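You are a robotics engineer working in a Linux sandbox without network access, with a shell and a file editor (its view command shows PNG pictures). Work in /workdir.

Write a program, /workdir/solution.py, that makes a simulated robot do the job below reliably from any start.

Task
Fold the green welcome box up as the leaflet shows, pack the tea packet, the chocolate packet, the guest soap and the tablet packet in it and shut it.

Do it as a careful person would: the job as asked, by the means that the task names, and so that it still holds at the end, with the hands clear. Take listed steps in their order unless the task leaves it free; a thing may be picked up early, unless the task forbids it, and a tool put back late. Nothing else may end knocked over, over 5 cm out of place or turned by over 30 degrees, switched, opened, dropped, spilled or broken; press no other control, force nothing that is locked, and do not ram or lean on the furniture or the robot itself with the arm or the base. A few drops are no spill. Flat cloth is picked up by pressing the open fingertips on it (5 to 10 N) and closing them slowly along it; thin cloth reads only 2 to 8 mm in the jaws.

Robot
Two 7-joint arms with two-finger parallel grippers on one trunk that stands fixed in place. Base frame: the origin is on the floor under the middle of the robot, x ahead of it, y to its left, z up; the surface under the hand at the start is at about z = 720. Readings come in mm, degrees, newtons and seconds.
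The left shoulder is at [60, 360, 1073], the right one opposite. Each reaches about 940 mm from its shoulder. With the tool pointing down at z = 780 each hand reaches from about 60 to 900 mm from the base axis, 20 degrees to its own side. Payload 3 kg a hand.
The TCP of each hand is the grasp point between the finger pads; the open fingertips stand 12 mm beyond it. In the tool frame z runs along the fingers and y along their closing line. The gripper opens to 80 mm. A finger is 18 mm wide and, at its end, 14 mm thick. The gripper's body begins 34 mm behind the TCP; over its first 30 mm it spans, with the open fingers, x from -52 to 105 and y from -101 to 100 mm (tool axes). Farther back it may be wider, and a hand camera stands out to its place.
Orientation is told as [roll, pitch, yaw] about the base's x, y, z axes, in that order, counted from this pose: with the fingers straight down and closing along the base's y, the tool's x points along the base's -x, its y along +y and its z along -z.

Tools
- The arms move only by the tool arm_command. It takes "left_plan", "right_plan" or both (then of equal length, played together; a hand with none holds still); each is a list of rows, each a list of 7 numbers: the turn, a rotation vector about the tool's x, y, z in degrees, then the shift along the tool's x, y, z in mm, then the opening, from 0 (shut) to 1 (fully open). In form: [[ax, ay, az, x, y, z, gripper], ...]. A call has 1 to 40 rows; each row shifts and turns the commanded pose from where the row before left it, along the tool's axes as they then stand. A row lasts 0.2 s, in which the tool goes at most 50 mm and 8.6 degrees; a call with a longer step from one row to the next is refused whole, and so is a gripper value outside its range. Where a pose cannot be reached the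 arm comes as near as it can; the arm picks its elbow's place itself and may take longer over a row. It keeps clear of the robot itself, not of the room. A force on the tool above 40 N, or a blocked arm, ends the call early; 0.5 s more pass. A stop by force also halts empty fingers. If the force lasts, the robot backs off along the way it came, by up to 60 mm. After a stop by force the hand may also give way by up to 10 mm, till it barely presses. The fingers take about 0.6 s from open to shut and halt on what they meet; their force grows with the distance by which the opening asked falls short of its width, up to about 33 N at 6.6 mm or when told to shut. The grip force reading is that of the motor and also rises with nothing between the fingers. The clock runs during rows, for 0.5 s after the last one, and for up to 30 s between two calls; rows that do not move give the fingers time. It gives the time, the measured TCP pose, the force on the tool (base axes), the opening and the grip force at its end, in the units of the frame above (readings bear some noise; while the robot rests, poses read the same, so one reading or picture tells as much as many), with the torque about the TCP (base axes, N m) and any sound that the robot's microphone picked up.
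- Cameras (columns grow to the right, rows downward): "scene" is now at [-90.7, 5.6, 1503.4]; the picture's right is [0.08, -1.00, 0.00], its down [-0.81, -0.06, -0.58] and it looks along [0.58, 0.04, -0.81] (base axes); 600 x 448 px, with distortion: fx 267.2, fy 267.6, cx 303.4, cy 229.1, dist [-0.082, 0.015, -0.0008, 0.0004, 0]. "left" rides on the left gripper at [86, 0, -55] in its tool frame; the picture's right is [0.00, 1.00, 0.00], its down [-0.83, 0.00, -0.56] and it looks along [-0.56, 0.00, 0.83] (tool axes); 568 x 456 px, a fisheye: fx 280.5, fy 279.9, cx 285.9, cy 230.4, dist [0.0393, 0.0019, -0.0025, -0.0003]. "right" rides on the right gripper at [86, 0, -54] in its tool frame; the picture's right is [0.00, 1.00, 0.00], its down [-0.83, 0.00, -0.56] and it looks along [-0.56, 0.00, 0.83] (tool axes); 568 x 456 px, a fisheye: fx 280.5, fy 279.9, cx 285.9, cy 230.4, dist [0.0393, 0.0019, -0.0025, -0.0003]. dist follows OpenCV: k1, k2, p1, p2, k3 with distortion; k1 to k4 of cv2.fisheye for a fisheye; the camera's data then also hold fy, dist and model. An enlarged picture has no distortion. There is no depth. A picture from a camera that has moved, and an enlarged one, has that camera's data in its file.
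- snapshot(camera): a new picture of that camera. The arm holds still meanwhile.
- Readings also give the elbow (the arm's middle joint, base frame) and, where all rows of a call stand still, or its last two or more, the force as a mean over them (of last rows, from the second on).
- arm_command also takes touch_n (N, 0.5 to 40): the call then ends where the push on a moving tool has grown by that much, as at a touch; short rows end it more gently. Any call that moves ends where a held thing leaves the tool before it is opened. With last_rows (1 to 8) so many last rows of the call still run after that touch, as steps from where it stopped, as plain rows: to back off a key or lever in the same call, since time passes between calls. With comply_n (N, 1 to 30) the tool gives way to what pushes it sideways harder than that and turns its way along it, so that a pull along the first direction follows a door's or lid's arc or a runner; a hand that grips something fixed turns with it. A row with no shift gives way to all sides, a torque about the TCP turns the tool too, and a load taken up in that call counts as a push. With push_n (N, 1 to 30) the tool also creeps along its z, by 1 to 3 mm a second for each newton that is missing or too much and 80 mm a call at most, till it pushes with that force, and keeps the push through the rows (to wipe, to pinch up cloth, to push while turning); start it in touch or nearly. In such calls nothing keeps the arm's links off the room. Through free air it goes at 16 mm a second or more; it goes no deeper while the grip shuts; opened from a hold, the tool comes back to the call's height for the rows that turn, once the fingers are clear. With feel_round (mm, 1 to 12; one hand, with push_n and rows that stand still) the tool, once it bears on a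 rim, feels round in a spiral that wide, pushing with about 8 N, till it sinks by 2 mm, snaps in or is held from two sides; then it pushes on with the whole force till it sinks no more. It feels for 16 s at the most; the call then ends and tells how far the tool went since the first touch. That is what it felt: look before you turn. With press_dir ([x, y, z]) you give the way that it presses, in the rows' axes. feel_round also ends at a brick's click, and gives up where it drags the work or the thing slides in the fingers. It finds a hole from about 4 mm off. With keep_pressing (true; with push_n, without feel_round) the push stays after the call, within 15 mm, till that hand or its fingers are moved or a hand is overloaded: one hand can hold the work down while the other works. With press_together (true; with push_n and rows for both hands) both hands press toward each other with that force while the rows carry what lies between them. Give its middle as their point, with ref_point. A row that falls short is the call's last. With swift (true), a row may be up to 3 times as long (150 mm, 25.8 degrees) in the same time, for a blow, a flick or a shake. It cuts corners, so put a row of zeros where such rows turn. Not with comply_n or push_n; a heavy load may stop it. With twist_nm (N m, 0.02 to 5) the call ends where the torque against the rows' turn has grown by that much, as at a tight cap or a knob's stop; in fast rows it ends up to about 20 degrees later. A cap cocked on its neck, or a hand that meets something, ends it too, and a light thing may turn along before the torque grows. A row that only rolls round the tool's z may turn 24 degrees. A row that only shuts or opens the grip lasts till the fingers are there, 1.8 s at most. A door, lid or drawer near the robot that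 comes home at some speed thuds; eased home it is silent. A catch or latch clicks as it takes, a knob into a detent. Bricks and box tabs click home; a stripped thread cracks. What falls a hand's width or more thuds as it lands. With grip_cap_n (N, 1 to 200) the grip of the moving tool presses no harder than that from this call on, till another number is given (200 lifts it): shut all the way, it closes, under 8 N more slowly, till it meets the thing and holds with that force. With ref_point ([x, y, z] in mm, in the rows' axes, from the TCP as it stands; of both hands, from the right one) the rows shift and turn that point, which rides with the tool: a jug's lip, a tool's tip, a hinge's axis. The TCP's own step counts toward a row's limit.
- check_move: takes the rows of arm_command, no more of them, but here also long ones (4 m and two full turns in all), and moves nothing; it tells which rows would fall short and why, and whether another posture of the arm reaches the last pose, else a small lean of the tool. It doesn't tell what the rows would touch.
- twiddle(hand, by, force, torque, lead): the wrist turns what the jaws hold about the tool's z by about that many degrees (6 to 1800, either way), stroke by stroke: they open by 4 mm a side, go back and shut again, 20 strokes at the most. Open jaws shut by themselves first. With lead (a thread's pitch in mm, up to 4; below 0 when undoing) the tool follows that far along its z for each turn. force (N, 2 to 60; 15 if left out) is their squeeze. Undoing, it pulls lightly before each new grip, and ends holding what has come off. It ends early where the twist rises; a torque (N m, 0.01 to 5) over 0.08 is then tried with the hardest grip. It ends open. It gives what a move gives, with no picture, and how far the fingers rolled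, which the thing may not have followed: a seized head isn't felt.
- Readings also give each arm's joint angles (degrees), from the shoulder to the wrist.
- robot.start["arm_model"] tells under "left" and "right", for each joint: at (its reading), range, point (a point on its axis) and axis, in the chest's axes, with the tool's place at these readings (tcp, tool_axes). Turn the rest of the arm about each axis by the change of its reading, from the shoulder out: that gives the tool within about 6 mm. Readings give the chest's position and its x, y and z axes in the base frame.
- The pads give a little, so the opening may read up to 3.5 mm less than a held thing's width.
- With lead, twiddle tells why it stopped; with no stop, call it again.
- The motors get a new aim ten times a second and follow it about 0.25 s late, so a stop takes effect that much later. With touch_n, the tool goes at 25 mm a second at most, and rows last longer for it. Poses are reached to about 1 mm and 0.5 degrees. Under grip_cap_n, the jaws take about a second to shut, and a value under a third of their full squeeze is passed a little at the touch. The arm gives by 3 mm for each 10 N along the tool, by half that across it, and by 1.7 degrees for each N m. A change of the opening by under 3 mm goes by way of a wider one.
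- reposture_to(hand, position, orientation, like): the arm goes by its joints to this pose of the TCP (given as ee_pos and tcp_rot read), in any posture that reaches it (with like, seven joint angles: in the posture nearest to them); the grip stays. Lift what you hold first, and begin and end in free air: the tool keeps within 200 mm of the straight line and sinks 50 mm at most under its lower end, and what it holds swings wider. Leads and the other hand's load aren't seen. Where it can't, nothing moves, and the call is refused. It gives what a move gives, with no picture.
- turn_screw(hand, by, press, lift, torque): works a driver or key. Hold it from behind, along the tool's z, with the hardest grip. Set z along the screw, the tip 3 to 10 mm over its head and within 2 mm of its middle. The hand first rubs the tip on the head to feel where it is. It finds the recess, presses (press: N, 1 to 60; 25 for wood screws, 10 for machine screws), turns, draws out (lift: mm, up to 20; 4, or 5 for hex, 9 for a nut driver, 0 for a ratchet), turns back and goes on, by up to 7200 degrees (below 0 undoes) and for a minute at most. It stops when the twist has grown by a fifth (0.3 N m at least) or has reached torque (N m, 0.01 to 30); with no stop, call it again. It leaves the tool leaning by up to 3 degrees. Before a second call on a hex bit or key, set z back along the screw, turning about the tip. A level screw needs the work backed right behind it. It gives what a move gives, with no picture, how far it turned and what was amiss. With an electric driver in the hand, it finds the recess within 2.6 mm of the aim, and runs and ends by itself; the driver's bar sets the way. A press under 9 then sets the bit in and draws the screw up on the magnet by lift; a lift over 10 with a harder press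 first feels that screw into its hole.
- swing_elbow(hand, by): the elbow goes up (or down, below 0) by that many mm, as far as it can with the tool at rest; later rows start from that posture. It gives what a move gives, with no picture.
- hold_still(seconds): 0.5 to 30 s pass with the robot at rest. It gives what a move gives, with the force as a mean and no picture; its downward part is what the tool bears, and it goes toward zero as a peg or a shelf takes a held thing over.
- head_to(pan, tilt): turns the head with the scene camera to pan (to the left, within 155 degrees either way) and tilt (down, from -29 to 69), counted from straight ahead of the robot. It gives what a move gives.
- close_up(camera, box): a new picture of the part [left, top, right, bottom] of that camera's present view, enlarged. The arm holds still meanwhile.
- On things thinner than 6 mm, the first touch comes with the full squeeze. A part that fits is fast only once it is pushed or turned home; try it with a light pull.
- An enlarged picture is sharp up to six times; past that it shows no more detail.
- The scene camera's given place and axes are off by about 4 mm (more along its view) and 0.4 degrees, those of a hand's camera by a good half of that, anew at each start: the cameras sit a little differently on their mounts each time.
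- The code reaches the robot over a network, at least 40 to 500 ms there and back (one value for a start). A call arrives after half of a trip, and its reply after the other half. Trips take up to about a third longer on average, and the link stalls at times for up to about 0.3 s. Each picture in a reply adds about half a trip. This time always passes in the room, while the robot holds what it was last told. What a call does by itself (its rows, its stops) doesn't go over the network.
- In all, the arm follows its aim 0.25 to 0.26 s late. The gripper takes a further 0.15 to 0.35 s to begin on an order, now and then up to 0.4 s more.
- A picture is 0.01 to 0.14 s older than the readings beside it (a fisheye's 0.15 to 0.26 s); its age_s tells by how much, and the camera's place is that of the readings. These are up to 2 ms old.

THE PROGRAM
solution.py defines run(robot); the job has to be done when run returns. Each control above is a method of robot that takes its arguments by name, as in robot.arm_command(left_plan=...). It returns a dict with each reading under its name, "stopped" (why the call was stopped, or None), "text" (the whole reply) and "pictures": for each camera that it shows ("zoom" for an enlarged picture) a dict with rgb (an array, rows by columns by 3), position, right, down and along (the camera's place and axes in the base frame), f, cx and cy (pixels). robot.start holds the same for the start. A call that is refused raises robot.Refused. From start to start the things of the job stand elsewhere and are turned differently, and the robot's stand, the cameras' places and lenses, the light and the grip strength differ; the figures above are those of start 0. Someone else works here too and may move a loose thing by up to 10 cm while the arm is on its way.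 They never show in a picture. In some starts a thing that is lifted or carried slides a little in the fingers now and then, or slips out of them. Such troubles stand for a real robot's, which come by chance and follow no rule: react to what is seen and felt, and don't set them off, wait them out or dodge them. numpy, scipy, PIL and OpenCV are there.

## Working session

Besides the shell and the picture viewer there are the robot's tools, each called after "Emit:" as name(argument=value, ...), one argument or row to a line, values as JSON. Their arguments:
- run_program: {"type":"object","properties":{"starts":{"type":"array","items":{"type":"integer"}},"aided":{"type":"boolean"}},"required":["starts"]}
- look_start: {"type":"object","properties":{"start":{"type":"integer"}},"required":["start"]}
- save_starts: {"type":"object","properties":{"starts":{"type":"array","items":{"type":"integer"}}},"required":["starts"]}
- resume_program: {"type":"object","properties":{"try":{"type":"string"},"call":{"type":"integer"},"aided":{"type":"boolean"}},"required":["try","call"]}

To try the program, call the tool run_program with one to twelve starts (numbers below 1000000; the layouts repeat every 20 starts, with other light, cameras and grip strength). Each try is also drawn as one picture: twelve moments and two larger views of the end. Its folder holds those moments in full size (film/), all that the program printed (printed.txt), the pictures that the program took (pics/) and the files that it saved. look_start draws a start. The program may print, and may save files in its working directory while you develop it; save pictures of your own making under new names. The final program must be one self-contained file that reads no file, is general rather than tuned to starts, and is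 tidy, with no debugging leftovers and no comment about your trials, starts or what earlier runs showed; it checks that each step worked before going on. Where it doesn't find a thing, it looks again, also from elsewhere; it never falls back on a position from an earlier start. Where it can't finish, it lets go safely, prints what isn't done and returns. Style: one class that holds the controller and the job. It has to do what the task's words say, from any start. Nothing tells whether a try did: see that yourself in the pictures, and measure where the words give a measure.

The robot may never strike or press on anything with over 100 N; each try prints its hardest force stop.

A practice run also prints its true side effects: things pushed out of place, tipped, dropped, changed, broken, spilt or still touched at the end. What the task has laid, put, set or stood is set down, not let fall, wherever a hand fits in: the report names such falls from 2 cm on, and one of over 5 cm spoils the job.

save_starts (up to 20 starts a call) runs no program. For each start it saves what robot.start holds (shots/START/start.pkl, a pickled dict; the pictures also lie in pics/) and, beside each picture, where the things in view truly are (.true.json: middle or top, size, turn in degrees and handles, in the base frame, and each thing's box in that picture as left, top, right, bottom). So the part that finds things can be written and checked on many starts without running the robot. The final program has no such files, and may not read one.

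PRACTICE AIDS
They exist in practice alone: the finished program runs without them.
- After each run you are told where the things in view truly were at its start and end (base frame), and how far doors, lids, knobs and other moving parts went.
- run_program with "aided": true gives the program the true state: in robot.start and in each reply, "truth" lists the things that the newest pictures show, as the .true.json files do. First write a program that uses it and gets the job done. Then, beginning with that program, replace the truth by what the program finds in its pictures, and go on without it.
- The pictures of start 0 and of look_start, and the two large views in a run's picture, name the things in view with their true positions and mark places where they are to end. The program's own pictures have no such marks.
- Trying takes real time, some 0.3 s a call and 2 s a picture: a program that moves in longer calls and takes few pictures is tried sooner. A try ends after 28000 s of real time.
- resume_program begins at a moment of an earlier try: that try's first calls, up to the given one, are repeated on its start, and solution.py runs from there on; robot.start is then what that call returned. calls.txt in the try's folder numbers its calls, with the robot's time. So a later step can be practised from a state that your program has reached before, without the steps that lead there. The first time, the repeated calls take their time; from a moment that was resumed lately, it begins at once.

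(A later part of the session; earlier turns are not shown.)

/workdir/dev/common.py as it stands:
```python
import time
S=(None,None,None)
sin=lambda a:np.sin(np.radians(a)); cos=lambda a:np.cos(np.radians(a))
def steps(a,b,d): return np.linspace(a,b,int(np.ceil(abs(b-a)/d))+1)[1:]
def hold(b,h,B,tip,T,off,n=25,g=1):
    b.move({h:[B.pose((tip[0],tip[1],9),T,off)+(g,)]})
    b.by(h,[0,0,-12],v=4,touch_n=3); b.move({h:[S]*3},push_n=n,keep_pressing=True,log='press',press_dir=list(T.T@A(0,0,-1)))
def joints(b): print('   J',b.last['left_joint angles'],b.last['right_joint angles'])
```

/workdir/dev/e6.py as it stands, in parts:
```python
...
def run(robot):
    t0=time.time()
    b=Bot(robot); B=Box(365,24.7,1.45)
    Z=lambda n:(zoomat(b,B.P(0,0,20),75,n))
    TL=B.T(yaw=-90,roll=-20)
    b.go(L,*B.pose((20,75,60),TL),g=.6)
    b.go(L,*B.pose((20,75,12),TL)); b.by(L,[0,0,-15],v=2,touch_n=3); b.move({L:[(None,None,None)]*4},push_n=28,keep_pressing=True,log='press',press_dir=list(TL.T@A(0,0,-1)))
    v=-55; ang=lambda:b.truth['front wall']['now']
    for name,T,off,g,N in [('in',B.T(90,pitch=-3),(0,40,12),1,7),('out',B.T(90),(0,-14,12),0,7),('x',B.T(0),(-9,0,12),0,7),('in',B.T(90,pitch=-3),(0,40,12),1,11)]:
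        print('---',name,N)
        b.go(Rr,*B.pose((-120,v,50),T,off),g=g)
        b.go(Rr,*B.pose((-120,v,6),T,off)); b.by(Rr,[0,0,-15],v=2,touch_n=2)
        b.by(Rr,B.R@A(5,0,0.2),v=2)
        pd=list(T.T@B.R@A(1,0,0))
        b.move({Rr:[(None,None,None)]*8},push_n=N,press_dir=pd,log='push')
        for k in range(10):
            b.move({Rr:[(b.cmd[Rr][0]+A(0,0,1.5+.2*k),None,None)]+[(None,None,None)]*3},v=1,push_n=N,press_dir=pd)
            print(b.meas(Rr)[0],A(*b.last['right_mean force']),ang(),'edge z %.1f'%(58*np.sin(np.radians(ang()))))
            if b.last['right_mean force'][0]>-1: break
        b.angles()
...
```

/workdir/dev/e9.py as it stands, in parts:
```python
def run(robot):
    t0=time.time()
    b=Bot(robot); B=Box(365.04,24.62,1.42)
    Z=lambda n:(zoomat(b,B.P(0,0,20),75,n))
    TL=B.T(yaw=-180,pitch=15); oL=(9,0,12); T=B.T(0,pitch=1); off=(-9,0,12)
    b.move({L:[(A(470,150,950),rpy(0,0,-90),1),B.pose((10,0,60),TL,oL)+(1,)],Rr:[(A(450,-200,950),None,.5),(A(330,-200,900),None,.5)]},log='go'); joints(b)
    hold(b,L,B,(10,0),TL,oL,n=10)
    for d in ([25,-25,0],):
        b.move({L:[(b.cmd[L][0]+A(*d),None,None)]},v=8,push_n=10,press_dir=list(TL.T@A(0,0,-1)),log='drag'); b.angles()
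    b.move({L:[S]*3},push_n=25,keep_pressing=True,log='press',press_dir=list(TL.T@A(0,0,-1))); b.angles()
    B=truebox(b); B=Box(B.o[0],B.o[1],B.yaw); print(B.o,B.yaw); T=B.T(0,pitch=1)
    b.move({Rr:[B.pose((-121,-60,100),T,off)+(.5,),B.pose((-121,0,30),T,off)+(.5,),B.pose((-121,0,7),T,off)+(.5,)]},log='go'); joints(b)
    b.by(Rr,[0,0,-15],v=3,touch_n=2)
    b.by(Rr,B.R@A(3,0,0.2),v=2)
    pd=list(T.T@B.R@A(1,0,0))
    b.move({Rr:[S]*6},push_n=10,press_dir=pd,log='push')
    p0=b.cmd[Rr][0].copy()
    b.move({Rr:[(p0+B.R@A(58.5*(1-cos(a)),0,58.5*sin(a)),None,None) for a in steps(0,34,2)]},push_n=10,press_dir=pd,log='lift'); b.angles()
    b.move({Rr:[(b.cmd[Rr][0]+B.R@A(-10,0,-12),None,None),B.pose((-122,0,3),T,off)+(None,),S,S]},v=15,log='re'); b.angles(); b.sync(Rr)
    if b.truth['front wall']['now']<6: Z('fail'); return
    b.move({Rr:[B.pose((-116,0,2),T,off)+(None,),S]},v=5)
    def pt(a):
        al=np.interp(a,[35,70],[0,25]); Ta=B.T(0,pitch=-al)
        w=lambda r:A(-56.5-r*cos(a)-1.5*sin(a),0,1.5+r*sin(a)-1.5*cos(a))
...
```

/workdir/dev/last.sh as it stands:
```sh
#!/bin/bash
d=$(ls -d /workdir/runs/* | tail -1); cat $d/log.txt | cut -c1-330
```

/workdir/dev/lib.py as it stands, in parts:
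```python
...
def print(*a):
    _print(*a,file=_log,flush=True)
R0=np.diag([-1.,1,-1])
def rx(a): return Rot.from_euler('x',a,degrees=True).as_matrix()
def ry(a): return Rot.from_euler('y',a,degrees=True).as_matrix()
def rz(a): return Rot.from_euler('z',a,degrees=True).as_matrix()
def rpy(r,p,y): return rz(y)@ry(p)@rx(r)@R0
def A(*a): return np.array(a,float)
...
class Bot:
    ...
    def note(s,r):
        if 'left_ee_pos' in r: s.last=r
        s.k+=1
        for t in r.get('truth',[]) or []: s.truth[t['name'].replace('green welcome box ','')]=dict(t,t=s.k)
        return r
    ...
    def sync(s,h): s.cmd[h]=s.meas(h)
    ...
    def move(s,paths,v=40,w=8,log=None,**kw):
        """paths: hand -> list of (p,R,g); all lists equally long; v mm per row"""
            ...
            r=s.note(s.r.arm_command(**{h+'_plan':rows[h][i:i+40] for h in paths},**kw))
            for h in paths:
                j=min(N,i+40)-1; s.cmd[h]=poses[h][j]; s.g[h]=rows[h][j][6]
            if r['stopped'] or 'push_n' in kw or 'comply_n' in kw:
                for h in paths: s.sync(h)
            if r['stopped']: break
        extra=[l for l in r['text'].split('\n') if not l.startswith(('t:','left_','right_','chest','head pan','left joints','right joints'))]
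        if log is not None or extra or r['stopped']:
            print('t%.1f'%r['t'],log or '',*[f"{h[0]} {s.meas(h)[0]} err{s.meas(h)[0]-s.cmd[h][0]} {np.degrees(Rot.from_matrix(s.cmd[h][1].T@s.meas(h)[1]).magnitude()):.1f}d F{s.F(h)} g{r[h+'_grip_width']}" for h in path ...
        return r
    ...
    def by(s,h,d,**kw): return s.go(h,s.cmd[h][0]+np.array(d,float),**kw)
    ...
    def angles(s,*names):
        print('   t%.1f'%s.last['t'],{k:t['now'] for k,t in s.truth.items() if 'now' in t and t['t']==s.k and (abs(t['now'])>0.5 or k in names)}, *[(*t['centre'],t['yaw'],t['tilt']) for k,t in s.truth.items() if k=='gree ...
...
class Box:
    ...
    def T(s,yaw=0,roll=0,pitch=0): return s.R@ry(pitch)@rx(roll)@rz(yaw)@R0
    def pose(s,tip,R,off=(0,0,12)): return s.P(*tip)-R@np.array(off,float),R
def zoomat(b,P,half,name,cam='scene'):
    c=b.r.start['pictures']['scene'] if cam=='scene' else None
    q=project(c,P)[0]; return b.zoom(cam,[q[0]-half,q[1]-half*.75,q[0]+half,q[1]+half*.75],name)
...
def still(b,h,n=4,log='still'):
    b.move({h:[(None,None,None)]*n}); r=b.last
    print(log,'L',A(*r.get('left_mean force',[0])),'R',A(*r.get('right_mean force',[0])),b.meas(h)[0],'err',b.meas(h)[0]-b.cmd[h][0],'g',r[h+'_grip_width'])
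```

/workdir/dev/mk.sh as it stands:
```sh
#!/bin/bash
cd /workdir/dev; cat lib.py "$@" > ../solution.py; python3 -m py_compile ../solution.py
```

```bash
cd /workdir/runs/017_start0; cat calls.txt | cut -c1-400; cat printed.txt | head
```

```text
1 5.4 s arm_command
2 6.4 s arm_command
3 7.8 s arm_command
4 9.0 s arm_command
5 10.2 s arm_command
6 11.5 s arm_command
7 12.6 s arm_command
8 14.2 s arm_command
9 15.2 s arm_command
10 16.1 s arm_command
11 16.9 s arm_command
12 18.1 s arm_command
13 18.3 s close_up
```

View /workdir/runs/017_start0/film.png

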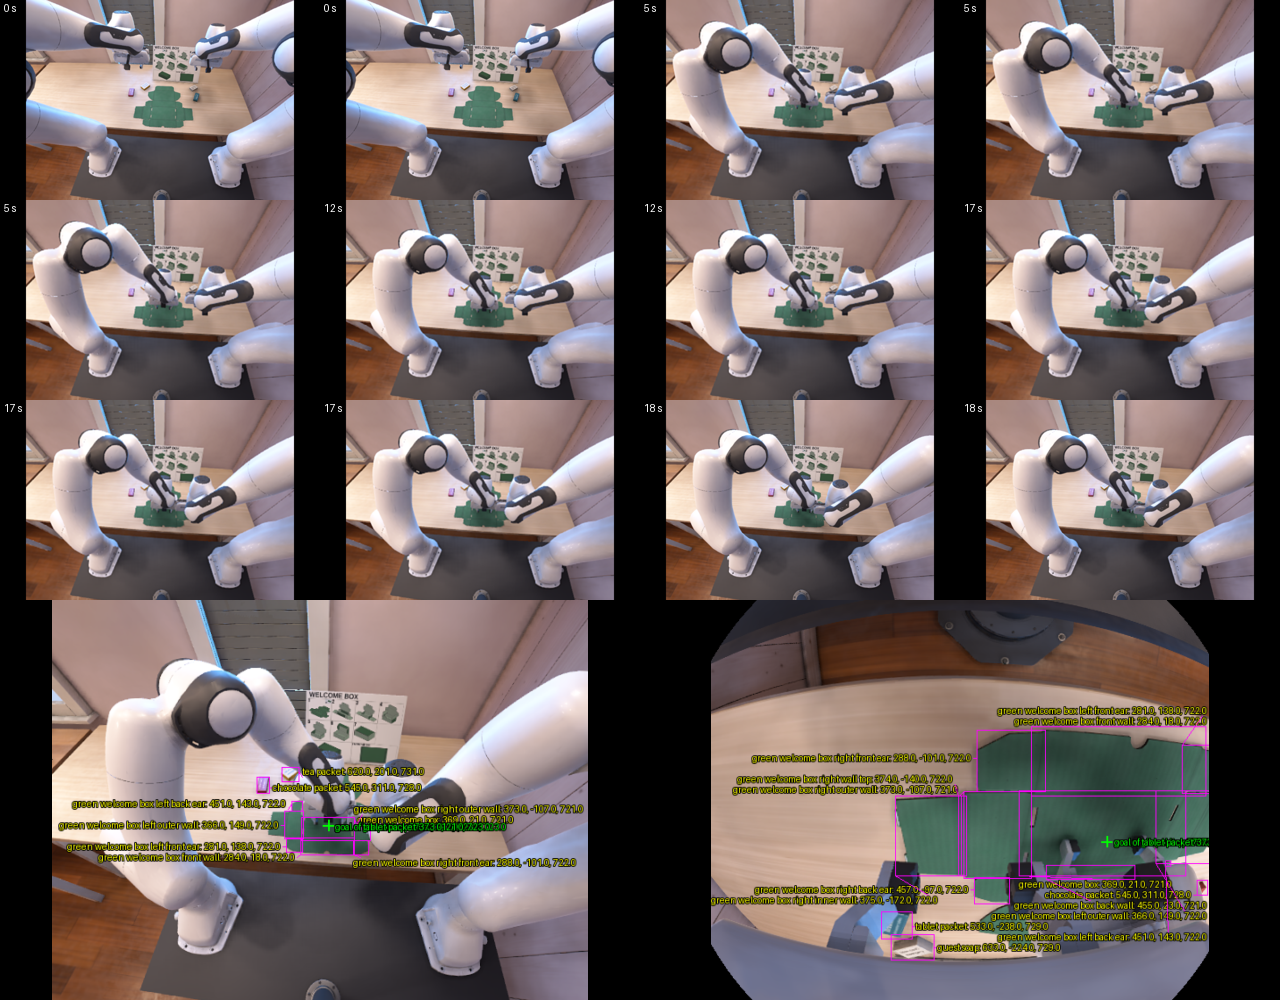

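```bash
cd /workdir/dev; cat >> common.py <<'EOF'
def rowsfor(start,poses):
    p0,Ra=start[:2]; out=[]
    for q in poses:
        p,R=q[:2]; g=q[2] if len(q)>2 and q[2] is not None else 1
        out.append([float(x) for x in (*np.degrees(Rot.from_matrix(Ra.T@R).as_rotvec()),*(Ra.T@(p-p0)),g)]); p0,Ra=p,R
    return out
def check(b,paths):
    return b.r.check_move(**{h+'_plan':rowsfor(b.cmd[h],paths[h]) for h in paths})
EOF
cat > e10.py <<'EOF'
def run(robot):
    t0=time.time()
    b=Bot(robot); B=Box(365.04,24.62,1.42)
    def probe(name,pl,Rl,Rq,d,dist=300,gl=1,gr=0,side=(0,0,0)):
        pl=A(*pl); d=A(*d); far=pl+A(*side)+d*dist
        r=check(b,{L:[(A(450,200,980),rpy(0,0,-60),gl),(pl,Rl,gl),(pl,Rl,gl)],Rr:[(A(450,-250,980),rpy(0,0,60),gr),(far,Rq,gr),(pl+A(*side),Rq,gr)]})
        print(name,'|',r['text'][:420].replace('\n',' / '),[k for k in r if k not in('text',)] if name=='yy' else '')
    probe('yy',(450,50,850),rpy(0,0,0),rpy(0,0,0),(0,-1,0))
    probe('bb',(450,50,850),rpy(0,0,-90),rpy(0,0,90),(0,-1,0))
    probe('bb20',(450,50,850),rpy(-20,0,0)@R0@rpy(0,0,-90),rx(20)@rpy(0,0,90),(0,-1,0))
    print('real',time.time()-t0)
    TL=B.T(yaw=-90); oL=(0,0,12)
    b.move({L:[B.pose((0,0,60),TL,oL)+(1,)]},log='go'); joints(b)
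    hold(b,L,B,(0,0),TL,oL,n=5)
    pd=list(TL.T@A(0,0,-1))
    for k in range(6):
        r=b.move({L:[(b.cmd[L][0]+A(2,0,0),None,None)]},v=1,push_n=5,press_dir=pd,log='drag'); b.angles()
        if r['stopped']: print(r['text'][-500:])
    for k in range(3):
        r=b.move({L:[(b.cmd[L][0]+A(0,-12,0),None,None)]},v=4,push_n=5,press_dir=pd,log='drag'); b.angles()
        if r['stopped']: print(r['stopped'])
    for k in range(3):
        r=b.move({L:[(b.cmd[L][0]+A(-5,0,0),None,None)]},v=2,log='plain'); b.angles()
        if r['stopped']: print(r['stopped'])
    print('real',time.time()-t0,b.last['t'])
EOF
./mk.sh common.py e10.py
```

```text
(no output)
```

Emit:
run_program(
  starts=[0],
  aided=true,
)

```text
start 0: the program ran to its end; ended at 21 s after 19 calls; force stops 2, the hardest at 40 N; side effects: wb box is still touched; picture: runs/018_start0/film.png
truly, at the start (base frame, mm): green welcome box middle [365.0, 25.0, 721.0], turned -89.0 degrees; tea packet middle [620.0, 201.0, 731.0], turned 140.0 degrees; green welcome box inside top [369.0, 25.0, 723.0], turned -89.0 degrees; chocolate packet middle [545.0, 311.0, 728.0], turned -176.0 degrees; guest soap middle [633.0, -224.0, 729.0], turned -53.0 degrees; tablet packet middle [533.0, -238.0, 729.0], turned 161.0 degrees; green welcome box right lid wing middle [539.0, -80.0, 721.0], turned to 0.0 degrees (shut 90.0, open 0.0); green welcome box right back ear middle [453.0, -93.0, 721.0], turned to 0.0 degrees (shut 90.0, open 0.0); welcome box leaflet middle [800.0, -64.0, 853.0], turned -91.0 degrees; green welcome box right inner wall middle [370.0, -169.0, 721.0], turned to 0.0 degrees (shut 90.0, open 0.0); green welcome box left back ear middle [447.0, 147.0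, 721.0], turned to 0.0 degrees (shut 90.0, open 0.0); green welcome box right wall top middle [369.0, -136.0, 721.0], turned to 0.0 degrees (shut 90.0, open 0.0); green welcome box left lid wing middle [533.0, 138.0, 721.0], turned to 0.0 degrees (shut 90.0, open 0.0); green welcome box left inner wall middle [360.0, 218.0, 721.0], turned to 0.0 degrees (shut 90.0, open 0.0); green welcome box left wall top middle [361.0, 185.0, 721.0], turned to 0.0 degrees (shut 90.0, open 0.0); green welcome box right outer wall middle [368.0, -103.0, 721.0], turned to -0.0 degrees (shut 90.0, open 0.0)
truly, at the end (base frame, mm): green welcome box middle [366.0, 12.0, 721.0], turned -88.0 degrees; tea packet middle [620.0, 201.0, 731.0], turned 140.0 degrees; green welcome box inside top [370.0, 12.0, 723.0], turned -88.0 degrees; chocolate packet middle [545.0, 311.0, 728.0], turned -176.0 degrees; guest soap middle [633.0, -224.0, 729.0], turned -53.0 degrees; tablet packet middle [533.0, -238.0, 729.0], turned 161.0 degrees; green welcome box front wall middle [280.0, 9.0, 722.0], turned to 0.1 degrees (shut 90.0, open 0.0); green welcome box back wall middle [452.0, 14.0, 721.0], turned to 0.0 degrees (shut 90.0, open 0.0); green welcome box right outer wall middle [369.0, -116.0, 721.0], turned to 0.0 degrees (shut 90.0, open 0.0); green welcome box right front ear middle [285.0, -111.0, 722.0], turned to 0.0 degrees (shut 90.0, open 0.0); green welcome box right back ear middle [454.0, -106.0, 721.0], turned to 0.0 degrees (shut 90.0, open 0.0); green welcome box left outer wall middle [362.0, 139.0, 721.0], turned to 0.0 degrees (shut 90.0, open 0.0); green welcome box right wall top middle [370.0, -149.0, 721.0], turned to -0.0 degrees (shut 90.0, open 0.0); green welcome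 box left front ear middle [278.0, 129.0, 722.0], turned to 0.0 degrees (shut 90.0, open 0.0); green welcome box left back ear middle [447.0, 134.0, 722.0], turned to 0.1 degrees (shut 90.0, open 0.0); green welcome box lid middle [536.0, 16.0, 721.0], turned to 0.0 degrees (shut 90.0, open 0.0)
truly, parts that move: green welcome box right lid wing turns from 90 (shut) to 0 (open) degrees: 0 at the start, 0 to 0 on the way, 0 at the end; green welcome box right back ear turns from 90 (shut) to 0 (open) degrees: 0 at the start, 0 to 0 on the way, 0 at the end; green welcome box right inner wall turns from 90 (shut) to 0 (open) degrees: 0 at the start, 0 to 0 on the way, 0 at the end; green welcome box left back ear turns from 90 (shut) to 0 (open) degrees: 0 at the start, 0 to 0.1 on the way, 0.1 at the end; green welcome box right wall top turns from 90 (shut) to 0 (open) degrees: 0 at the start, 0 to 0 on the way, -0 at the end; green welcome box left lid wing turns from 90 (shut) to 0 (open) degrees: 0 at the start, 0 to 0 on the way, 0 at the end; green welcome box left inner wall turns from 90 (shut) to 0 (open) degrees: 0 at the start, 0 to 0 on the way, 0 at the end; green welcome box left wall top turns from 90 (shut) to 0 (open) degrees: 0 at the start, 0 to 0 on the way, -0 at the end
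```

```bash
cd /workdir/dev; cat $(ls -d /workdir/runs/* | tail -1)/log.txt
```

```text
yy | right hand would fall short: row 3 (row 3: the arm would meet the other arm; short by 110.0 mm and 0.0 degrees; another posture of the arm reaches the last pose) ['stopped', 'right hand would fall short', 'truth', 'pictures']
bb | right hand would fall short: row 3 (row 3: the arm would meet the other arm; short by 98.0 mm and 0.0 degrees; another posture of the arm reaches the last pose) 
bb20 | every row is in reach 
real 2.669445037841797
t3.4 go l [364.2  24.6 790.9] err[-0.8 -0.  -1.1] 0.3d F[-0.1  0.7  0.3] g79.9 
   J [29.5, 20.0, 15.1, 144.5, -18.1, 17.1, -27.7] [9.6, 2.8, 4.8, 128.3, -0.3, 48.9, 14.6]
t5.7  l [365.6  24.7 735.3] err[0. 0. 0.] 0.0d F[ 0.2 -0.1  0. ] g79.9 stopped in row 3 (left hand): the force on the tool passed i stops so far: 1, the hardest at 40 N
t6.9 press l [365.6  24.7 735.1] err[0. 0. 0.] 0.0d F[-1.4  0.9  5.2] g79.9  stops so far: 1, the hardest at 40 N
t8.0 drag l [367.   24.9 735.3] err[0. 0. 0.] 0.0d F[-0.9  0.2  5.5] g79.8  stops so far: 1, the hardest at 40 N
   t8.0 {} (366.0, 24.0, 721.0, -89.0, 0)
t9.0 drag l [369.1  24.6 735.1] err[0. 0. 0.] 0.0d F[-2.1  0.8  7. ] g79.9  stops so far: 1, the hardest at 40 N
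   t9.0 {} (366.0, 24.0, 721.0, -89.0, 0)
t10.1 drag l [371.   25.  735.2] err[0. 0. 0.] 0.0d F[-1.3  0.2  6.3] g79.8  stops so far: 1, the hardest at 40 N
   t10.1 {} (367.0, 24.0, 721.0, -89.0, 0)
t11.1 drag l [373.   25.3 735.6] err[0. 0. 0.] 0.0d F[0.2 0.9 4.3] g80.1  stops so far: 1, the hardest at 40 N
   t11.1 {} (367.0, 24.0, 721.0, -89.0, 0)
t12.1 drag l [374.8  25.3 735.3] err[0. 0. 0.] 0.0d F[-1.7  0.2  6.8] g79.9  stops so far: 1, the hardest at 40 N
   t12.1 {} (368.0, 24.0, 721.0, -89.0, 0)
t13.2 drag l [377.5  25.5 735.3] err[0. 0. 0.] 0.0d F[-1.4  0.2  7.6] g79.8  stops so far: 1, the hardest at 40 N
   t13.2 {} (369.0, 24.0, 721.0, -89.0, 0)
t14.4 drag l [377.9  19.7 735.4] err[0. 0. 0.] 0.0d F[-0.4 -0.7  1.7] g79.9 stopped in row 3 (left hand): the force on the tool passed i stops so far: 2, the hardest at 40 N
   t14.4 {} (369.0, 21.0, 721.0, -89.0, 0)
stopped in row 3 (left hand): the force on the tool passed its limit at 40 N (the readings are from after the stop); the commanded pose is now the measured one
t15.6 drag l [378.7   7.5 735.2] err[0. 0. 0.] 0.0d F[1.1 2.  6.2] g79.9  stops so far: 2, the hardest at 40 N
   t15.6 {} (369.0, 17.0, 721.0, -88.0, 0)
t16.9 drag l [378.7  -4.7 735.3] err[0. 0. 0.] 0.0d F[0.5 1.8 6.3] g79.8  stops so far: 2, the hardest at 40 N
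   t16.9 {} (369.0, 12.0, 721.0, -88.0, 0)
t18.1 plain l [373.2  -4.4 735.4] err[-0.5  0.3  0.1] 0.1d F[ 1.4 -0.3  3.2] g79.9  stops so far: 2, the hardest at 40 N
   t18.1 {} (368.0, 12.0, 721.0, -88.0, 0)
t19.4 plain l [367.8  -4.3 735.2] err[-0.9  0.4 -0.1] 0.1d F[0.7 1.1 3.2] g79.9  stops so far: 2, the hardest at 40 N
   t19.4 {} (367.0, 12.0, 721.0, -88.0, 0)
t20.6 plain l [364.2  -4.5 735.3] err[0.5 0.2 0. ] 0.1d F[0.3 0.9 7.5] g79.9  stops so far: 2, the hardest at 40 N
   t20.6 {} (366.0, 11.0, 721.0, -88.0, 0)
real 46.760600090026855 20.6
```

```bash
cd /workdir/dev; cat > e11.py <<'EOF'
import re
def run(robot):
    t0=time.time()
    b=Bot(robot); out=[]
    P=A(430,30,790)
    b.move({Rr:[(A(450,-330,900),rpy(0,0,45),0)]})
    for ln,RL in (('v-90',rz(-90)@R0),('l30',rx(-30)@rz(-90)@R0),('v-180',rz(-180)@R0),('b25',ry(25)@rz(-180)@R0)):
        b.move({L:[(P,RL,1)]},log=ln); joints(b)
        for rn,Rq in (('v90',rz(90)@R0),('v0',R0),('o30',rx(30)@rz(90)@R0),('f25',ry(-25)@R0)):
            res=[]
            for az,dz in ((0,0),(45,0),(75,0),(0,80),(-45,0)):
                d=A(-sin(az),-cos(az),0); D=300 if az<60 else 220
                r=check(b,{Rr:[(P+A(-60*sin(az),-300,dz),Rq,0),(P+D*d+A(0,0,dz),Rq,0),(P+A(0,0,dz),Rq,0)]})
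                m=re.search(r'row (\d): the arm would meet ([^;]*); short by ([\d.]+)',r['text'])
                res.append(f'{az}/{dz}:'+(f"r{m[1]} {m[2].split()[-1]} {float(m[3]):.0f}" if m else r['text'][:70]))
                out.append((ln,rn,az,dz,r['text'],b.last['left_joint angles']))
            print('  ',rn,' | '.join(res))
    pickle.dump(out,open('probe.pkl','wb'))
    print('real',time.time()-t0,b.last['t'])
EOF
./mk.sh common.py e11.py
```

```text
(no output)
```

Emit:
run_program(
  starts=[0],
)

```text
start 0: the program ran to its end; ended at 21 s after 85 calls; force stops 0; side effects: none; picture: runs/019_start0/film.png
truly, at the start (base frame, mm): green welcome box middle [365.0, 25.0, 721.0], turned -89.0 degrees; tea packet middle [620.0, 201.0, 731.0], turned 140.0 degrees; green welcome box inside top [369.0, 25.0, 723.0], turned -89.0 degrees; chocolate packet middle [545.0, 311.0, 728.0], turned -176.0 degrees; guest soap middle [633.0, -224.0, 729.0], turned -53.0 degrees; tablet packet middle [533.0, -238.0, 729.0], turned 161.0 degrees; green welcome box right lid wing middle [539.0, -80.0, 721.0], turned to 0.0 degrees (shut 90.0, open 0.0); green welcome box right back ear middle [453.0, -93.0, 721.0], turned to 0.0 degrees (shut 90.0, open 0.0); welcome box leaflet middle [800.0, -64.0, 853.0], turned -91.0 degrees; green welcome box right inner wall middle [370.0, -169.0, 721.0], turned to 0.0 degrees (shut 90.0, open 0.0); green welcome box left back ear middle [447.0, 147.0, 721.0], turned to 0.0 degrees (shut 90.0, open 0.0); green welcome box right wall top middle [369.0, -136.0, 721.0], turned to 0.0 degrees (shut 90.0, open 0.0); green welcome box left lid wing middle [533.0, 138.0, 721.0], turned to 0.0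 degrees (shut 90.0, open 0.0); green welcome box left inner wall middle [360.0, 218.0, 721.0], turned to 0.0 degrees (shut 90.0, open 0.0); green welcome box left wall top middle [361.0, 185.0, 721.0], turned to 0.0 degrees (shut 90.0, open 0.0); green welcome box right outer wall middle [368.0, -103.0, 721.0], turned to -0.0 degrees (shut 90.0, open 0.0)
truly, at the end (base frame, mm): green welcome box middle [365.0, 25.0, 721.0], turned -89.0 degrees; tea packet middle [620.0, 201.0, 731.0], turned 140.0 degrees; green welcome box inside top [369.0, 25.0, 723.0], turned -89.0 degrees; chocolate packet middle [545.0, 311.0, 728.0], turned -176.0 degrees; guest soap middle [633.0, -224.0, 729.0], turned -53.0 degrees; tablet packet middle [533.0, -238.0, 729.0], turned 161.0 degrees; green welcome box back wall middle [451.0, 27.0, 721.0], turned to -0.0 degrees (shut 90.0, open 0.0); green welcome box lid middle [536.0, 29.0, 721.0], turned to -0.0 degrees (shut 90.0, open 0.0); green welcome box left back ear middle [447.0, 147.0, 721.0], turned to 0.0 degrees (shut 90.0, open 0.0); green welcome box right back ear middle [453.0, -93.0, 721.0], turned to 0.0 degrees (shut 90.0, open 0.0); green welcome box left outer wall middle [362.0, 152.0, 721.0], turned to -0.0 degrees (shut 90.0, open 0.0); green welcome box right outer wall middle [368.0, -103.0, 721.0], turned to -0.0 degrees (shut 90.0, open 0.0); green welcome box left lid wing middle [533.0, 138.0, 721.0], turned to 0.0 degrees (shut 90.0, open 0.0); green welcome box front wall middle [279.0, 22.0, 721.0], turned to 0.0 degrees (shut 90.0, open 0.0); green welcome box right lid wing middle [539.0, -80.0, 721.0], turned to 0.0 degrees (shut 90.0, open 0.0); green welcome box left wall top middle [361.0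, 185.0, 721.0], turned to 0.0 degrees (shut 90.0, open 0.0)
truly, parts that move: green welcome box right lid wing turns from 90 (shut) to 0 (open) degrees: 0 at the start, 0 to 0 on the way, 0 at the end; green welcome box right back ear turns from 90 (shut) to 0 (open) degrees: 0 at the start, 0 to 0 on the way, 0 at the end; green welcome box right inner wall turns from 90 (shut) to 0 (open) degrees: 0 at the start, 0 to 0 on the way, 0 at the end; green welcome box left back ear turns from 90 (shut) to 0 (open) degrees: 0 at the start, 0 to 0 on the way, 0 at the end; green welcome box right wall top turns from 90 (shut) to 0 (open) degrees: 0 at the start, 0 to 0 on the way, 0 at the end; green welcome box left lid wing turns from 90 (shut) to 0 (open) degrees: 0 at the start, 0 to 0 on the way, 0 at the end; green welcome box left inner wall turns from 90 (shut) to 0 (open) degrees: 0 at the start, 0 to 0 on the way, 0 at the end; green welcome box left wall top turns from 90 (shut) to 0 (open) degrees: 0 at the start, 0 to 0 on the way, 0 at the end
```

```bash
cd /workdir/dev; cat $(ls -d /workdir/runs/* | tail -1)/log.txt
```

```text
t4.8 v-90 l [430.6  29.9 791.1] err[ 0.6 -0.1  1.1] 0.3d F[-0.8  0.4 -0.5] g79.9 
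   J [24.6, 24.2, 14.7, 136.4, -16.9, 21.0, -36.4] [6.1, -7.9, -1.8, 157.8, -0.7, 29.9, -40.2]
   v90 0/0:r3 arm 92 | 45/0:r3 arm 137 | 75/0:r3 arm 186 | 0/80:r3 arm 101 | -45/0:r3 arm 93
   v0 0/0:r3 arm 92 | 45/0:r3 arm 139 | 75/0:r3 arm 184 | 0/80:r3 arm 151 | -45/0:r3 arm 93
   o30 0/0:r3 arm 11 | 45/0:r3 arm 112 | 75/0:r3 arm 26 | 0/80:r3 arm 64 | -45/0:r3 arm 24
   f25 0/0:r3 arm 77 | 45/0:r3 arm 181 | 75/0:r3 arm 142 | 0/80:r3 arm 139 | -45/0:r3 arm 130
t9.0 l30 l [430.   29.5 789.9] err[ 0.  -0.5 -0.1] 0.3d F[-0.6 -0.8  0.2] g79.9 
   J [-16.4, 39.1, 46.1, 145.6, -8.9, -6.4, -61.3] [6.1, -7.9, -1.8, 157.8, -0.6, 29.9, -40.2]
   v90 0/0:r3 arm 17 | 45/0:r3 arm 91 | 75/0:r3 arm 33 | 0/80:r3 arm 15 | -45/0:r3 arm 25
   v0 0/0:r3 arm 19 | 45/0:r3 arm 88 | 75/0:r3 arm 31 | 0/80:r3 arm 67 | -45/0:r3 arm 13
   o30 0/0:every row is in reach | 45/0:every row is in reach | 75/0:every row is in reach | 0/80:every row is in reach | -45/0:every row is in reach
   f25 0/0:r3 arm 17 | 45/0:r3 arm 159 | 75/0:r3 arm 155 | 0/80:r3 arm 59 | -45/0:r3 arm 22
t14.8 v-180 l [430.5  29.1 789.4] err[ 0.5 -0.9 -0.6] 0.1d F[ 0.1  0.1 -0.3] g79.9 
   J [-4.4, 32.5, 40.7, 133.6, -46.6, 28.8, -105.8] [6.1, -7.9, -1.8, 157.8, -0.7, 29.9, -40.2]
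   v90 0/0:r3 arm 93 | 45/0:r3 arm 100 | 75/0:r3 arm 134 | 0/80:r3 arm 101 | -45/0:r3 arm 93
   v0 0/0:r3 arm 92 | 45/0:r3 arm 100 | 75/0:r3 arm 134 | 0/80:r3 arm 151 | -45/0:r3 arm 93
   o30 0/0:r3 arm 13 | 45/0:r3 arm 112 | 75/0:r3 arm 30 | 0/80:r3 arm 65 | -45/0:r3 arm 19
   f25 0/0:r3 arm 60 | 45/0:r3 arm 148 | 75/0:r3 arm 139 | 0/80:r3 arm 142 | -45/0:r3 arm 169
t18.8 b25 l [430.7  29.7 789.9] err[ 0.7 -0.3 -0.1] 0.1d F[ 0.9 -0.1 -0.3] g79.9 
   J [-14.2, 45.7, 50.8, 121.0, -25.7, 52.8, -126.4] [6.1, -7.9, -1.8, 157.8, -0.7, 29.9, -40.2]
   v90 0/0:r3 arm 77 | 45/0:r3 arm 92 | 75/0:r3 arm 107 | 0/80:r3 arm 78 | -45/0:r3 arm 133
   v0 0/0:r3 arm 77 | 45/0:r3 arm 92 | 75/0:r3 arm 107 | 0/80:r3 arm 109 | -45/0:r3 arm 153
   o30 0/0:every row is in reach | 45/0:r3 arm 74 | 75/0:every row is in reach | 0/80:r3 arm 40 | -45/0:r3 arm 11
   f25 0/0:r3 arm 27 | 45/0:r3 arm 77 | 75/0:r3 arm 64 | 0/80:r3 arm 88 | -45/0:r3 arm 172
real 80.71139740943909 18.8
```

```bash
cd /workdir/dev; python3 - <<'EOF'
s=open('e9.py').read()
a=s.index("    b.move({L:[(A(470,150,950)"); c=s.index("    b.by(Rr,[0,0,-15],v=3")
s=s[:a]+"""    b.move({L:[(A(480,170,950),rpy(0,0,-90),1),B.pose((60,30,100),TL,oL)+(1,),B.pose((15,0,20),TL,oL)+(1,)],Rr:[(A(450,-200,880),None,.5),B.pose((-121,-120,40),T,off)+(.5,),B.pose((-121,0,7),T,off)+(.5,)]},log='go'); joints(b)
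    hold(b,L,B,(15,0),TL,oL,n=25)
"""+s[c:]
s=s.replace('pitch=15','pitch=20').replace('push_n=10,press_dir=pd','push_n=14,press_dir=pd').replace('v=3,touch_n=2','v=2,touch_n=2')
open('e12.py','w').write(s)
s=open('common.py').read().replace('v=4,touch_n=3','v=2,touch_n=3').replace('tip[1],9)','tip[1],7)')
open('common.py','w').write(s)
s=open('lib.py').read().replace("(r['stopped'] or '')[:60]","(r['stopped'] or '')[:90].replace('the force on the tool','F')")
open('lib.py','w').write(s)
EOF
./mk.sh common.py e12.py
```

```text
(no output)
```

Emit:
run_program(
  starts=[0],
  aided=true,
)

```text
start 0: the program ran to its end; ended at 18 s after 10 calls; force stops 1, the hardest at 40 N; side effects: wb box is still touched; picture: runs/020_start0/film.png
truly, at the start (base frame, mm): green welcome box middle [365.0, 25.0, 721.0], turned -89.0 degrees; tea packet middle [620.0, 201.0, 731.0], turned 140.0 degrees; green welcome box inside top [369.0, 25.0, 723.0], turned -89.0 degrees; chocolate packet middle [545.0, 311.0, 728.0], turned -176.0 degrees; guest soap middle [633.0, -224.0, 729.0], turned -53.0 degrees; tablet packet middle [533.0, -238.0, 729.0], turned 161.0 degrees; green welcome box right lid wing middle [539.0, -80.0, 721.0], turned to 0.0 degrees (shut 90.0, open 0.0); green welcome box right back ear middle [453.0, -93.0, 721.0], turned to 0.0 degrees (shut 90.0, open 0.0); welcome box leaflet middle [800.0, -64.0, 853.0], turned -91.0 degrees; green welcome box right inner wall middle [370.0, -169.0, 721.0], turned to 0.0 degrees (shut 90.0, open 0.0); green welcome box left back ear middle [447.0, 147.0, 721.0], turned to 0.0 degrees (shut 90.0, open 0.0); green welcome box right wall top middle [369.0, -136.0, 721.0], turned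 to 0.0 degrees (shut 90.0, open 0.0); green welcome box left lid wing middle [533.0, 138.0, 721.0], turned to 0.0 degrees (shut 90.0, open 0.0); green welcome box left inner wall middle [360.0, 218.0, 721.0], turned to 0.0 degrees (shut 90.0, open 0.0); green welcome box left wall top middle [361.0, 185.0, 721.0], turned to 0.0 degrees (shut 90.0, open 0.0); green welcome box right outer wall middle [368.0, -103.0, 721.0], turned to -0.0 degrees (shut 90.0, open 0.0)
truly, at the end (base frame, mm): green welcome box middle [368.0, 24.0, 721.0], turned -89.0 degrees; tea packet middle [620.0, 201.0, 731.0], turned 140.0 degrees; green welcome box inside top [372.0, 24.0, 723.0], turned -89.0 degrees; chocolate packet middle [545.0, 311.0, 728.0], turned -176.0 degrees; guest soap middle [633.0, -224.0, 729.0], turned -53.0 degrees; tablet packet middle [533.0, -238.0, 729.0], turned 161.0 degrees; green welcome box front wall middle [282.0, 22.0, 722.0], turned to 0.0 degrees (shut 90.0, open 0.0); green welcome box back wall middle [454.0, 26.0, 722.0], turned to 0.0 degrees (shut 90.0, open 0.0); green welcome box right front ear middle [286.0, -98.0, 722.0], turned to 0.0 degrees (shut 90.0, open 0.0); green welcome box left front ear middle [280.0, 142.0, 722.0], turned to 0.0 degrees (shut 90.0, open 0.0); green welcome box right outer wall middle [371.0, -104.0, 722.0], turned to 0.0 degrees (shut 90.0, open 0.0); green welcome box left outer wall middle [365.0, 152.0, 722.0], turned to 0.7 degrees (shut 90.0, open 0.0); green welcome box right back ear middle [456.0, -93.0, 722.0], turned to 0.0 degrees (shut 90.0, open 0.0); green welcome box left back ear middle [449.0, 146.0, 722.0], turned to 0.0 degrees (shut 90.0, open 0.0); green welcome box lid middle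 [538.0, 29.0, 722.0], turned to -0.0 degrees (shut 90.0, open 0.0); green welcome box right wall top middle [372.0, -137.0, 722.0], turned to -0.0 degrees (shut 90.0, open 0.0)
truly, parts that move: green welcome box right lid wing turns from 90 (shut) to 0 (open) degrees: 0 at the start, 0 to 0 on the way, 0 at the end; green welcome box right back ear turns from 90 (shut) to 0 (open) degrees: 0 at the start, 0 to 0 on the way, 0 at the end; green welcome box right inner wall turns from 90 (shut) to 0 (open) degrees: 0 at the start, 0 to 0 on the way, 0 at the end; green welcome box left back ear turns from 90 (shut) to 0 (open) degrees: 0 at the start, 0 to 0 on the way, 0 at the end; green welcome box right wall top turns from 90 (shut) to 0 (open) degrees: 0 at the start, 0 to 0 on the way, -0 at the end; green welcome box left lid wing turns from 90 (shut) to 0 (open) degrees: 0 at the start, 0 to 0 on the way, 0 at the end; green welcome box left inner wall turns from 90 (shut) to 0 (open) degrees: 0 at the start, 0 to 0 on the way, 0 at the end; green welcome box left wall top turns from 90 (shut) to 0 (open) degrees: 0 at the start, 0 to 0 on the way, 0 at the end
```

```bash
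cd /workdir/dev; ./last.sh
```

```text
t6.6 go l [375.9  24.  754.3] err[ 0.2 -0.9 -0.1] 0.2d F[-0.1  0.6  0.4] g79.9 r [237.1  21.5 739.5] err[1.8 0.1 0.3] 0.2d F[ 0.2  0.1 -0.1] g40.1 
   J [33.9, 29.2, 9.2, 131.8, 16.4, 35.3, -150.6] [56.2, 26.3, 5.5, 147.7, -13.7, 7.0, 73.4]
t8.9  l [375.7  24.7 737.6] err[0. 0. 0.] 0.0d F[ 0.  -0.7  0.2] g79.9 stopped in row 4 (left hand): F changed by as much as was asked; the c
t10.1 press l [375.7  24.5 737.1] err[0. 0. 0.] 0.0d F[-6.8  3.8 25.7] g79.7 
t12.1  r [236.4  21.  732.4] err[0. 0. 0.] 0.0d F[-0.4 -0.4 -0.1] g40.1 stopped in row 6 (right hand): F changed by as much as was asked; the 
t15.2 push r [242.   20.5 732.7] err[0. 0. 0.] 0.0d F[-4.8 -1.5 -0.1] g39.9  right hand out of reach, approached as far as the arm can: row 1 (row 1: the arm would meet the robot's body; short by 0.0 mm and 0.0 degrees)
t16.3 lift r [243.6  20.5 733.4] err[0. 0. 0.] 0.0d F[-5.9 -0.7  0.3] g39.7  right hand out of reach, approached as far as the arm can: row 1 (row 1: the arm would meet the robot's body; short by 0.0 mm and 0.0 degrees)
   t16.3 {'front wall': 0.7, 'left outer wall': 0.8} (367.0, 24.0, 721.0, -88.0, 0)
t17.6 re r [242.8  20.6 732.2] err[0. 0. 0.] 0.0d F[-0.2 -0.4  2. ] g39.8 stopped in row 4 (right hand): F passed its limit at 40 N (the reading stops so far: 1, the hardest at 40 N
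   t17.6 {'left outer wall': 0.7} (368.0, 24.0, 721.0, -89.0, 0)
```

```bash
cd /workdir/dev; cat > e13.py <<'EOF'
def run(robot):
    t0=time.time()
    b=Bot(robot); B=Box(365.04,24.62,1.42); H,P=Rr,L
    Z=lambda n:(zoomat(b,B.P(0,0,20),75,n))
    TL=B.T(yaw=180,pitch=20); oL=(9,0,12); T=B.T(0,pitch=1); off=(-9,0,12)
    b.move({H:[(A(500,-170,930),rpy(0,0,90),1),B.pose((60,-30,100),TL,oL)+(1,),B.pose((15,0,20),TL,oL)+(1,)],P:[(A(420,220,880),None,.5),B.pose((-121,120,40),T,off)+(.5,),B.pose((-121,0,7),T,off)+(.5,)]},log='go'); joints(b)
    hold(b,H,B,(15,0),TL,oL,n=25)
    b.by(P,[0,0,-15],v=2,touch_n=2)
    b.by(P,B.R@A(4,0,0.1),v=2)
    pd=list(T.T@B.R@A(1,0,0))
    b.move({P:[S]*6},push_n=14,press_dir=pd,log='push'); b.angles()
    p0=b.cmd[P][0].copy()
    b.move({P:[(p0+B.R@A(58.5*(1-cos(a)),0,58.5*sin(a)),None,None) for a in steps(0,34,2)]},push_n=14,press_dir=pd,log='lift'); b.angles()
    b.move({P:[(b.cmd[P][0]+B.R@A(-10,0,-12),None,None),B.pose((-122,0,8),T,off)+(None,),S,S]},v=15,log='re'); b.angles(); b.sync(P)
    if b.truth['front wall']['now']<6: Z('fail'); return
    b.move({P:[B.pose((-116,0,3),T,off)+(None,),S]},v=5)
    def pt(a):
        al=np.interp(a,[25,70],[0,25]); Ta=B.T(0,pitch=-al)
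        w=lambda r:A(-56.5-r*cos(a)-1.5*sin(a),0,1.5+r*sin(a)-1.5*cos(a))
        tip=w(45) if a>90-al else w(58.5)+13.5*A(sin(al),0,-cos(al))
        tip[2]=max(tip[2],3)
        return B.pose(tip,Ta,off)+(None,)
    a0=14
    for a,wait in ((60,0),(90,8),(107,0)):
        b.move({P:[pt(t) for t in steps(a0,a,6)]},v=8,log=''); still(b,P,6,f'to{a}'); b.angles()
        if wait: b.note(robot.hold_still(seconds=wait)); still(b,P,6); b.angles()
        a0=a-35
        b.move({P:[pt(t) for t in steps(a,a0,11)]},v=10); b.angles()
    b.note(robot.hold_still(seconds=3)); b.angles(); Z('wall'); joints(b)
    print('real',time.time()-t0,b.last['t'])
EOF
./mk.sh common.py e13.py
```

```text
(no output)
```

Emit:
run_program(
  starts=[0],
  aided=true,
)

```text
start 0: the program ran to its end; ended at 16 s after 10 calls; force stops 1, the hardest at 40 N; side effects: wb box is still touched; picture: runs/021_start0/film.png
truly, at the start (base frame, mm): green welcome box middle [365.0, 25.0, 721.0], turned -89.0 degrees; tea packet middle [620.0, 201.0, 731.0], turned 140.0 degrees; green welcome box inside top [369.0, 25.0, 723.0], turned -89.0 degrees; chocolate packet middle [545.0, 311.0, 728.0], turned -176.0 degrees; guest soap middle [633.0, -224.0, 729.0], turned -53.0 degrees; tablet packet middle [533.0, -238.0, 729.0], turned 161.0 degrees; green welcome box right lid wing middle [539.0, -80.0, 721.0], turned to 0.0 degrees (shut 90.0, open 0.0); green welcome box right back ear middle [453.0, -93.0, 721.0], turned to 0.0 degrees (shut 90.0, open 0.0); welcome box leaflet middle [800.0, -64.0, 853.0], turned -91.0 degrees; green welcome box right inner wall middle [370.0, -169.0, 721.0], turned to 0.0 degrees (shut 90.0, open 0.0); green welcome box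 left back ear middle [447.0, 147.0, 721.0], turned to 0.0 degrees (shut 90.0, open 0.0); green welcome box right wall top middle [369.0, -136.0, 721.0], turned to 0.0 degrees (shut 90.0, open 0.0); green welcome box left lid wing middle [533.0, 138.0, 721.0], turned to 0.0 degrees (shut 90.0, open 0.0); green welcome box left inner wall middle [360.0, 218.0, 721.0], turned to 0.0 degrees (shut 90.0, open 0.0); green welcome box left wall top middle [361.0, 185.0, 721.0], turned to 0.0 degrees (shut 90.0, open 0.0); green welcome box right outer wall middle [368.0, -103.0, 721.0], turned to -0.0 degrees (shut 90.0, open 0.0)
truly, at the end (base frame, mm): green welcome box middle [366.0, 25.0, 721.0], turned -88.0 degrees; tea packet middle [620.0, 201.0, 731.0], turned 140.0 degrees; green welcome box inside top [370.0, 25.0, 723.0], turned -88.0 degrees; chocolate packet middle [545.0, 311.0, 728.0], turned -176.0 degrees; guest soap middle [633.0, -224.0, 729.0], turned -53.0 degrees; tablet packet middle [533.0, -238.0, 729.0], turned 161.0 degrees; green welcome box front wall middle [280.0, 22.0, 722.0], turned to 0.0 degrees (shut 90.0, open 0.0); green welcome box back wall middle [452.0, 27.0, 722.0], turned to 0.0 degrees (shut 90.0, open 0.0); green welcome box right front ear middle [284.0, -97.0, 722.0], turned to 0.0 degrees (shut 90.0, open 0.0); green welcome box left outer wall middle [362.0, 153.0, 722.0], turned to 0.0 degrees (shut 90.0, open 0.0); green welcome box left front ear middle [278.0, 142.0, 722.0], turned to 0.0 degrees (shut 90.0, open 0.0); green welcome box right outer wall middle [369.0, -103.0, 722.0], turned to 0.0 degrees (shut 90.0, open 0.0); green welcome box left back ear middle [447.0, 147.0, 722.0], turned to 0.0 degrees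 (shut 90.0, open 0.0); green welcome box right back ear middle [453.0, -93.0, 722.0], turned to 0.0 degrees (shut 90.0, open 0.0); green welcome box lid middle [536.0, 29.0, 722.0], turned to -0.0 degrees (shut 90.0, open 0.0); green welcome box left wall top middle [361.0, 185.0, 722.0], turned to -0.0 degrees (shut 90.0, open 0.0)
truly, parts that move: green welcome box right lid wing turns from 90 (shut) to 0 (open) degrees: 0 at the start, 0 to 0 on the way, 0 at the end; green welcome box right back ear turns from 90 (shut) to 0 (open) degrees: 0 at the start, 0 to 0 on the way, 0 at the end; green welcome box right inner wall turns from 90 (shut) to 0 (open) degrees: 0 at the start, 0 to 0 on the way, 0 at the end; green welcome box left back ear turns from 90 (shut) to 0 (open) degrees: 0 at the start, 0 to 0 on the way, 0 at the end; green welcome box right wall top turns from 90 (shut) to 0 (open) degrees: 0 at the start, 0 to 0 on the way, 0 at the end; green welcome box left lid wing turns from 90 (shut) to 0 (open) degrees: 0 at the start, 0 to 0 on the way, 0 at the end; green welcome box left inner wall turns from 90 (shut) to 0 (open) degrees: 0 at the start, 0 to 0 on the way, 0 at the end; green welcome box left wall top turns from 90 (shut) to 0 (open) degrees: 0 at the start, 0 to 0 on the way, -0 at the end
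```

```bash
cd /workdir/dev; ./last.sh
```

```text
t6.7 go r [376.1  23.8 755. ] err[ 0.4 -1.1  0.6] 0.3d F[ 0.  -0.2  0.4] g79.8 l [236.3  20.9 738.8] err[ 1.  -0.5 -0.4] 0.2d F[0.  0.7 0.4] g40.0 
   J [56.8, 24.1, 2.7, 154.4, -10.9, 2.1, 71.5] [11.3, 38.7, 33.4, 124.9, -11.9, 38.1, -129.6]
t9.0  r [375.   24.9 737.7] err[0. 0. 0.] 0.0d F[-0.5  1.2  0.2] g79.8 stopped in row 4 (right hand): F changed by as much as was asked; the 
t10.2 press r [375.5  25.2 737.2] err[0. 0. 0.] 0.0d F[-6.6 -7.3 26.2] g79.8 
t12.0  l [235.9  21.2 732.5] err[0. 0. 0.] 0.0d F[-0.7  0.   0.2] g40.0 stopped in row 5 (left hand): F changed by as much as was asked; the c
t14.1 push l [236.   21.2 732.4] err[0. 0. 0.] 0.0d F[1.4 1.3 0.5] g40.0  left hand out of reach, approached as far as the arm can: row 1 (row 1: the arm would meet the robot's body; short by 0.0 mm and 0.0 degrees)
   t14.1 {} (365.0, 25.0, 721.0, -88.0, 0)
t15.0 lift l [236.   21.2 732.4] err[0. 0. 0.] 0.0d F[ 0.7  0.3 -0.5] g40.0  left hand out of reach, approached as far as the arm can: row 1 (row 1: the arm would meet the robot's body; short by 2.0 mm and 0.0 degrees)
   t15.0 {} (365.0, 25.0, 721.0, -88.0, 0)
t16.1 re l [235.3  20.4 733.8] err[0. 0. 0.] 0.0d F[ 0.7 -1.5  0.7] g40.0 stopped in row 3 (left hand): F passed its limit at 40 N (the readings stops so far: 1, the hardest at 40 N
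   t16.1 {} (366.0, 25.0, 721.0, -88.0, 0)
```

```bash
cd /workdir/dev; cat > e14.py <<'EOF'
def run(robot):
    t0=time.time()
    b=Bot(robot); B=Box(365.04,24.62,1.42); H,P=Rr,L
    TL=B.T(yaw=180,pitch=20); oL=(9,0,12); T=B.T(0,pitch=1); off=(-9,0,12); pd=list(T.T@B.R@A(1,0,0))
    b.move({P:[(A(420,220,880),None,.5),B.pose((-125,120,40),T,off)+(.5,),B.pose((-125,0,8),T,off)+(.5,)]},log='alone'); joints(b)
    b.move({P:[S]*2},push_n=3,press_dir=pd,log='push'); joints(b)
    b.move({P:[B.pose((-125,0,20),T,off)+(.5,)],H:[(A(500,-170,930),rpy(0,0,90),1),B.pose((60,-30,100),TL,oL)+(1,),B.pose((15,0,20),TL,oL)+(1,)]},log='both'); joints(b)
    b.move({P:[S]*2},push_n=3,press_dir=pd,log='push'); joints(b)
    b.move({P:[B.pose((-60,0,20),T,off)+(.5,)],H:[B.pose((115,0,20),TL,oL)+(1,)]},log='far'); joints(b)
    for k in range(3): b.move({P:[S]*2},push_n=3,press_dir=pd,log='push')
    joints(b)
    for k in range(3): b.by(P,[10,0,0],log='plain')
    print('real',time.time()-t0,b.last['t'])
EOF
./mk.sh common.py e14.py
```

```text
(no output)
```

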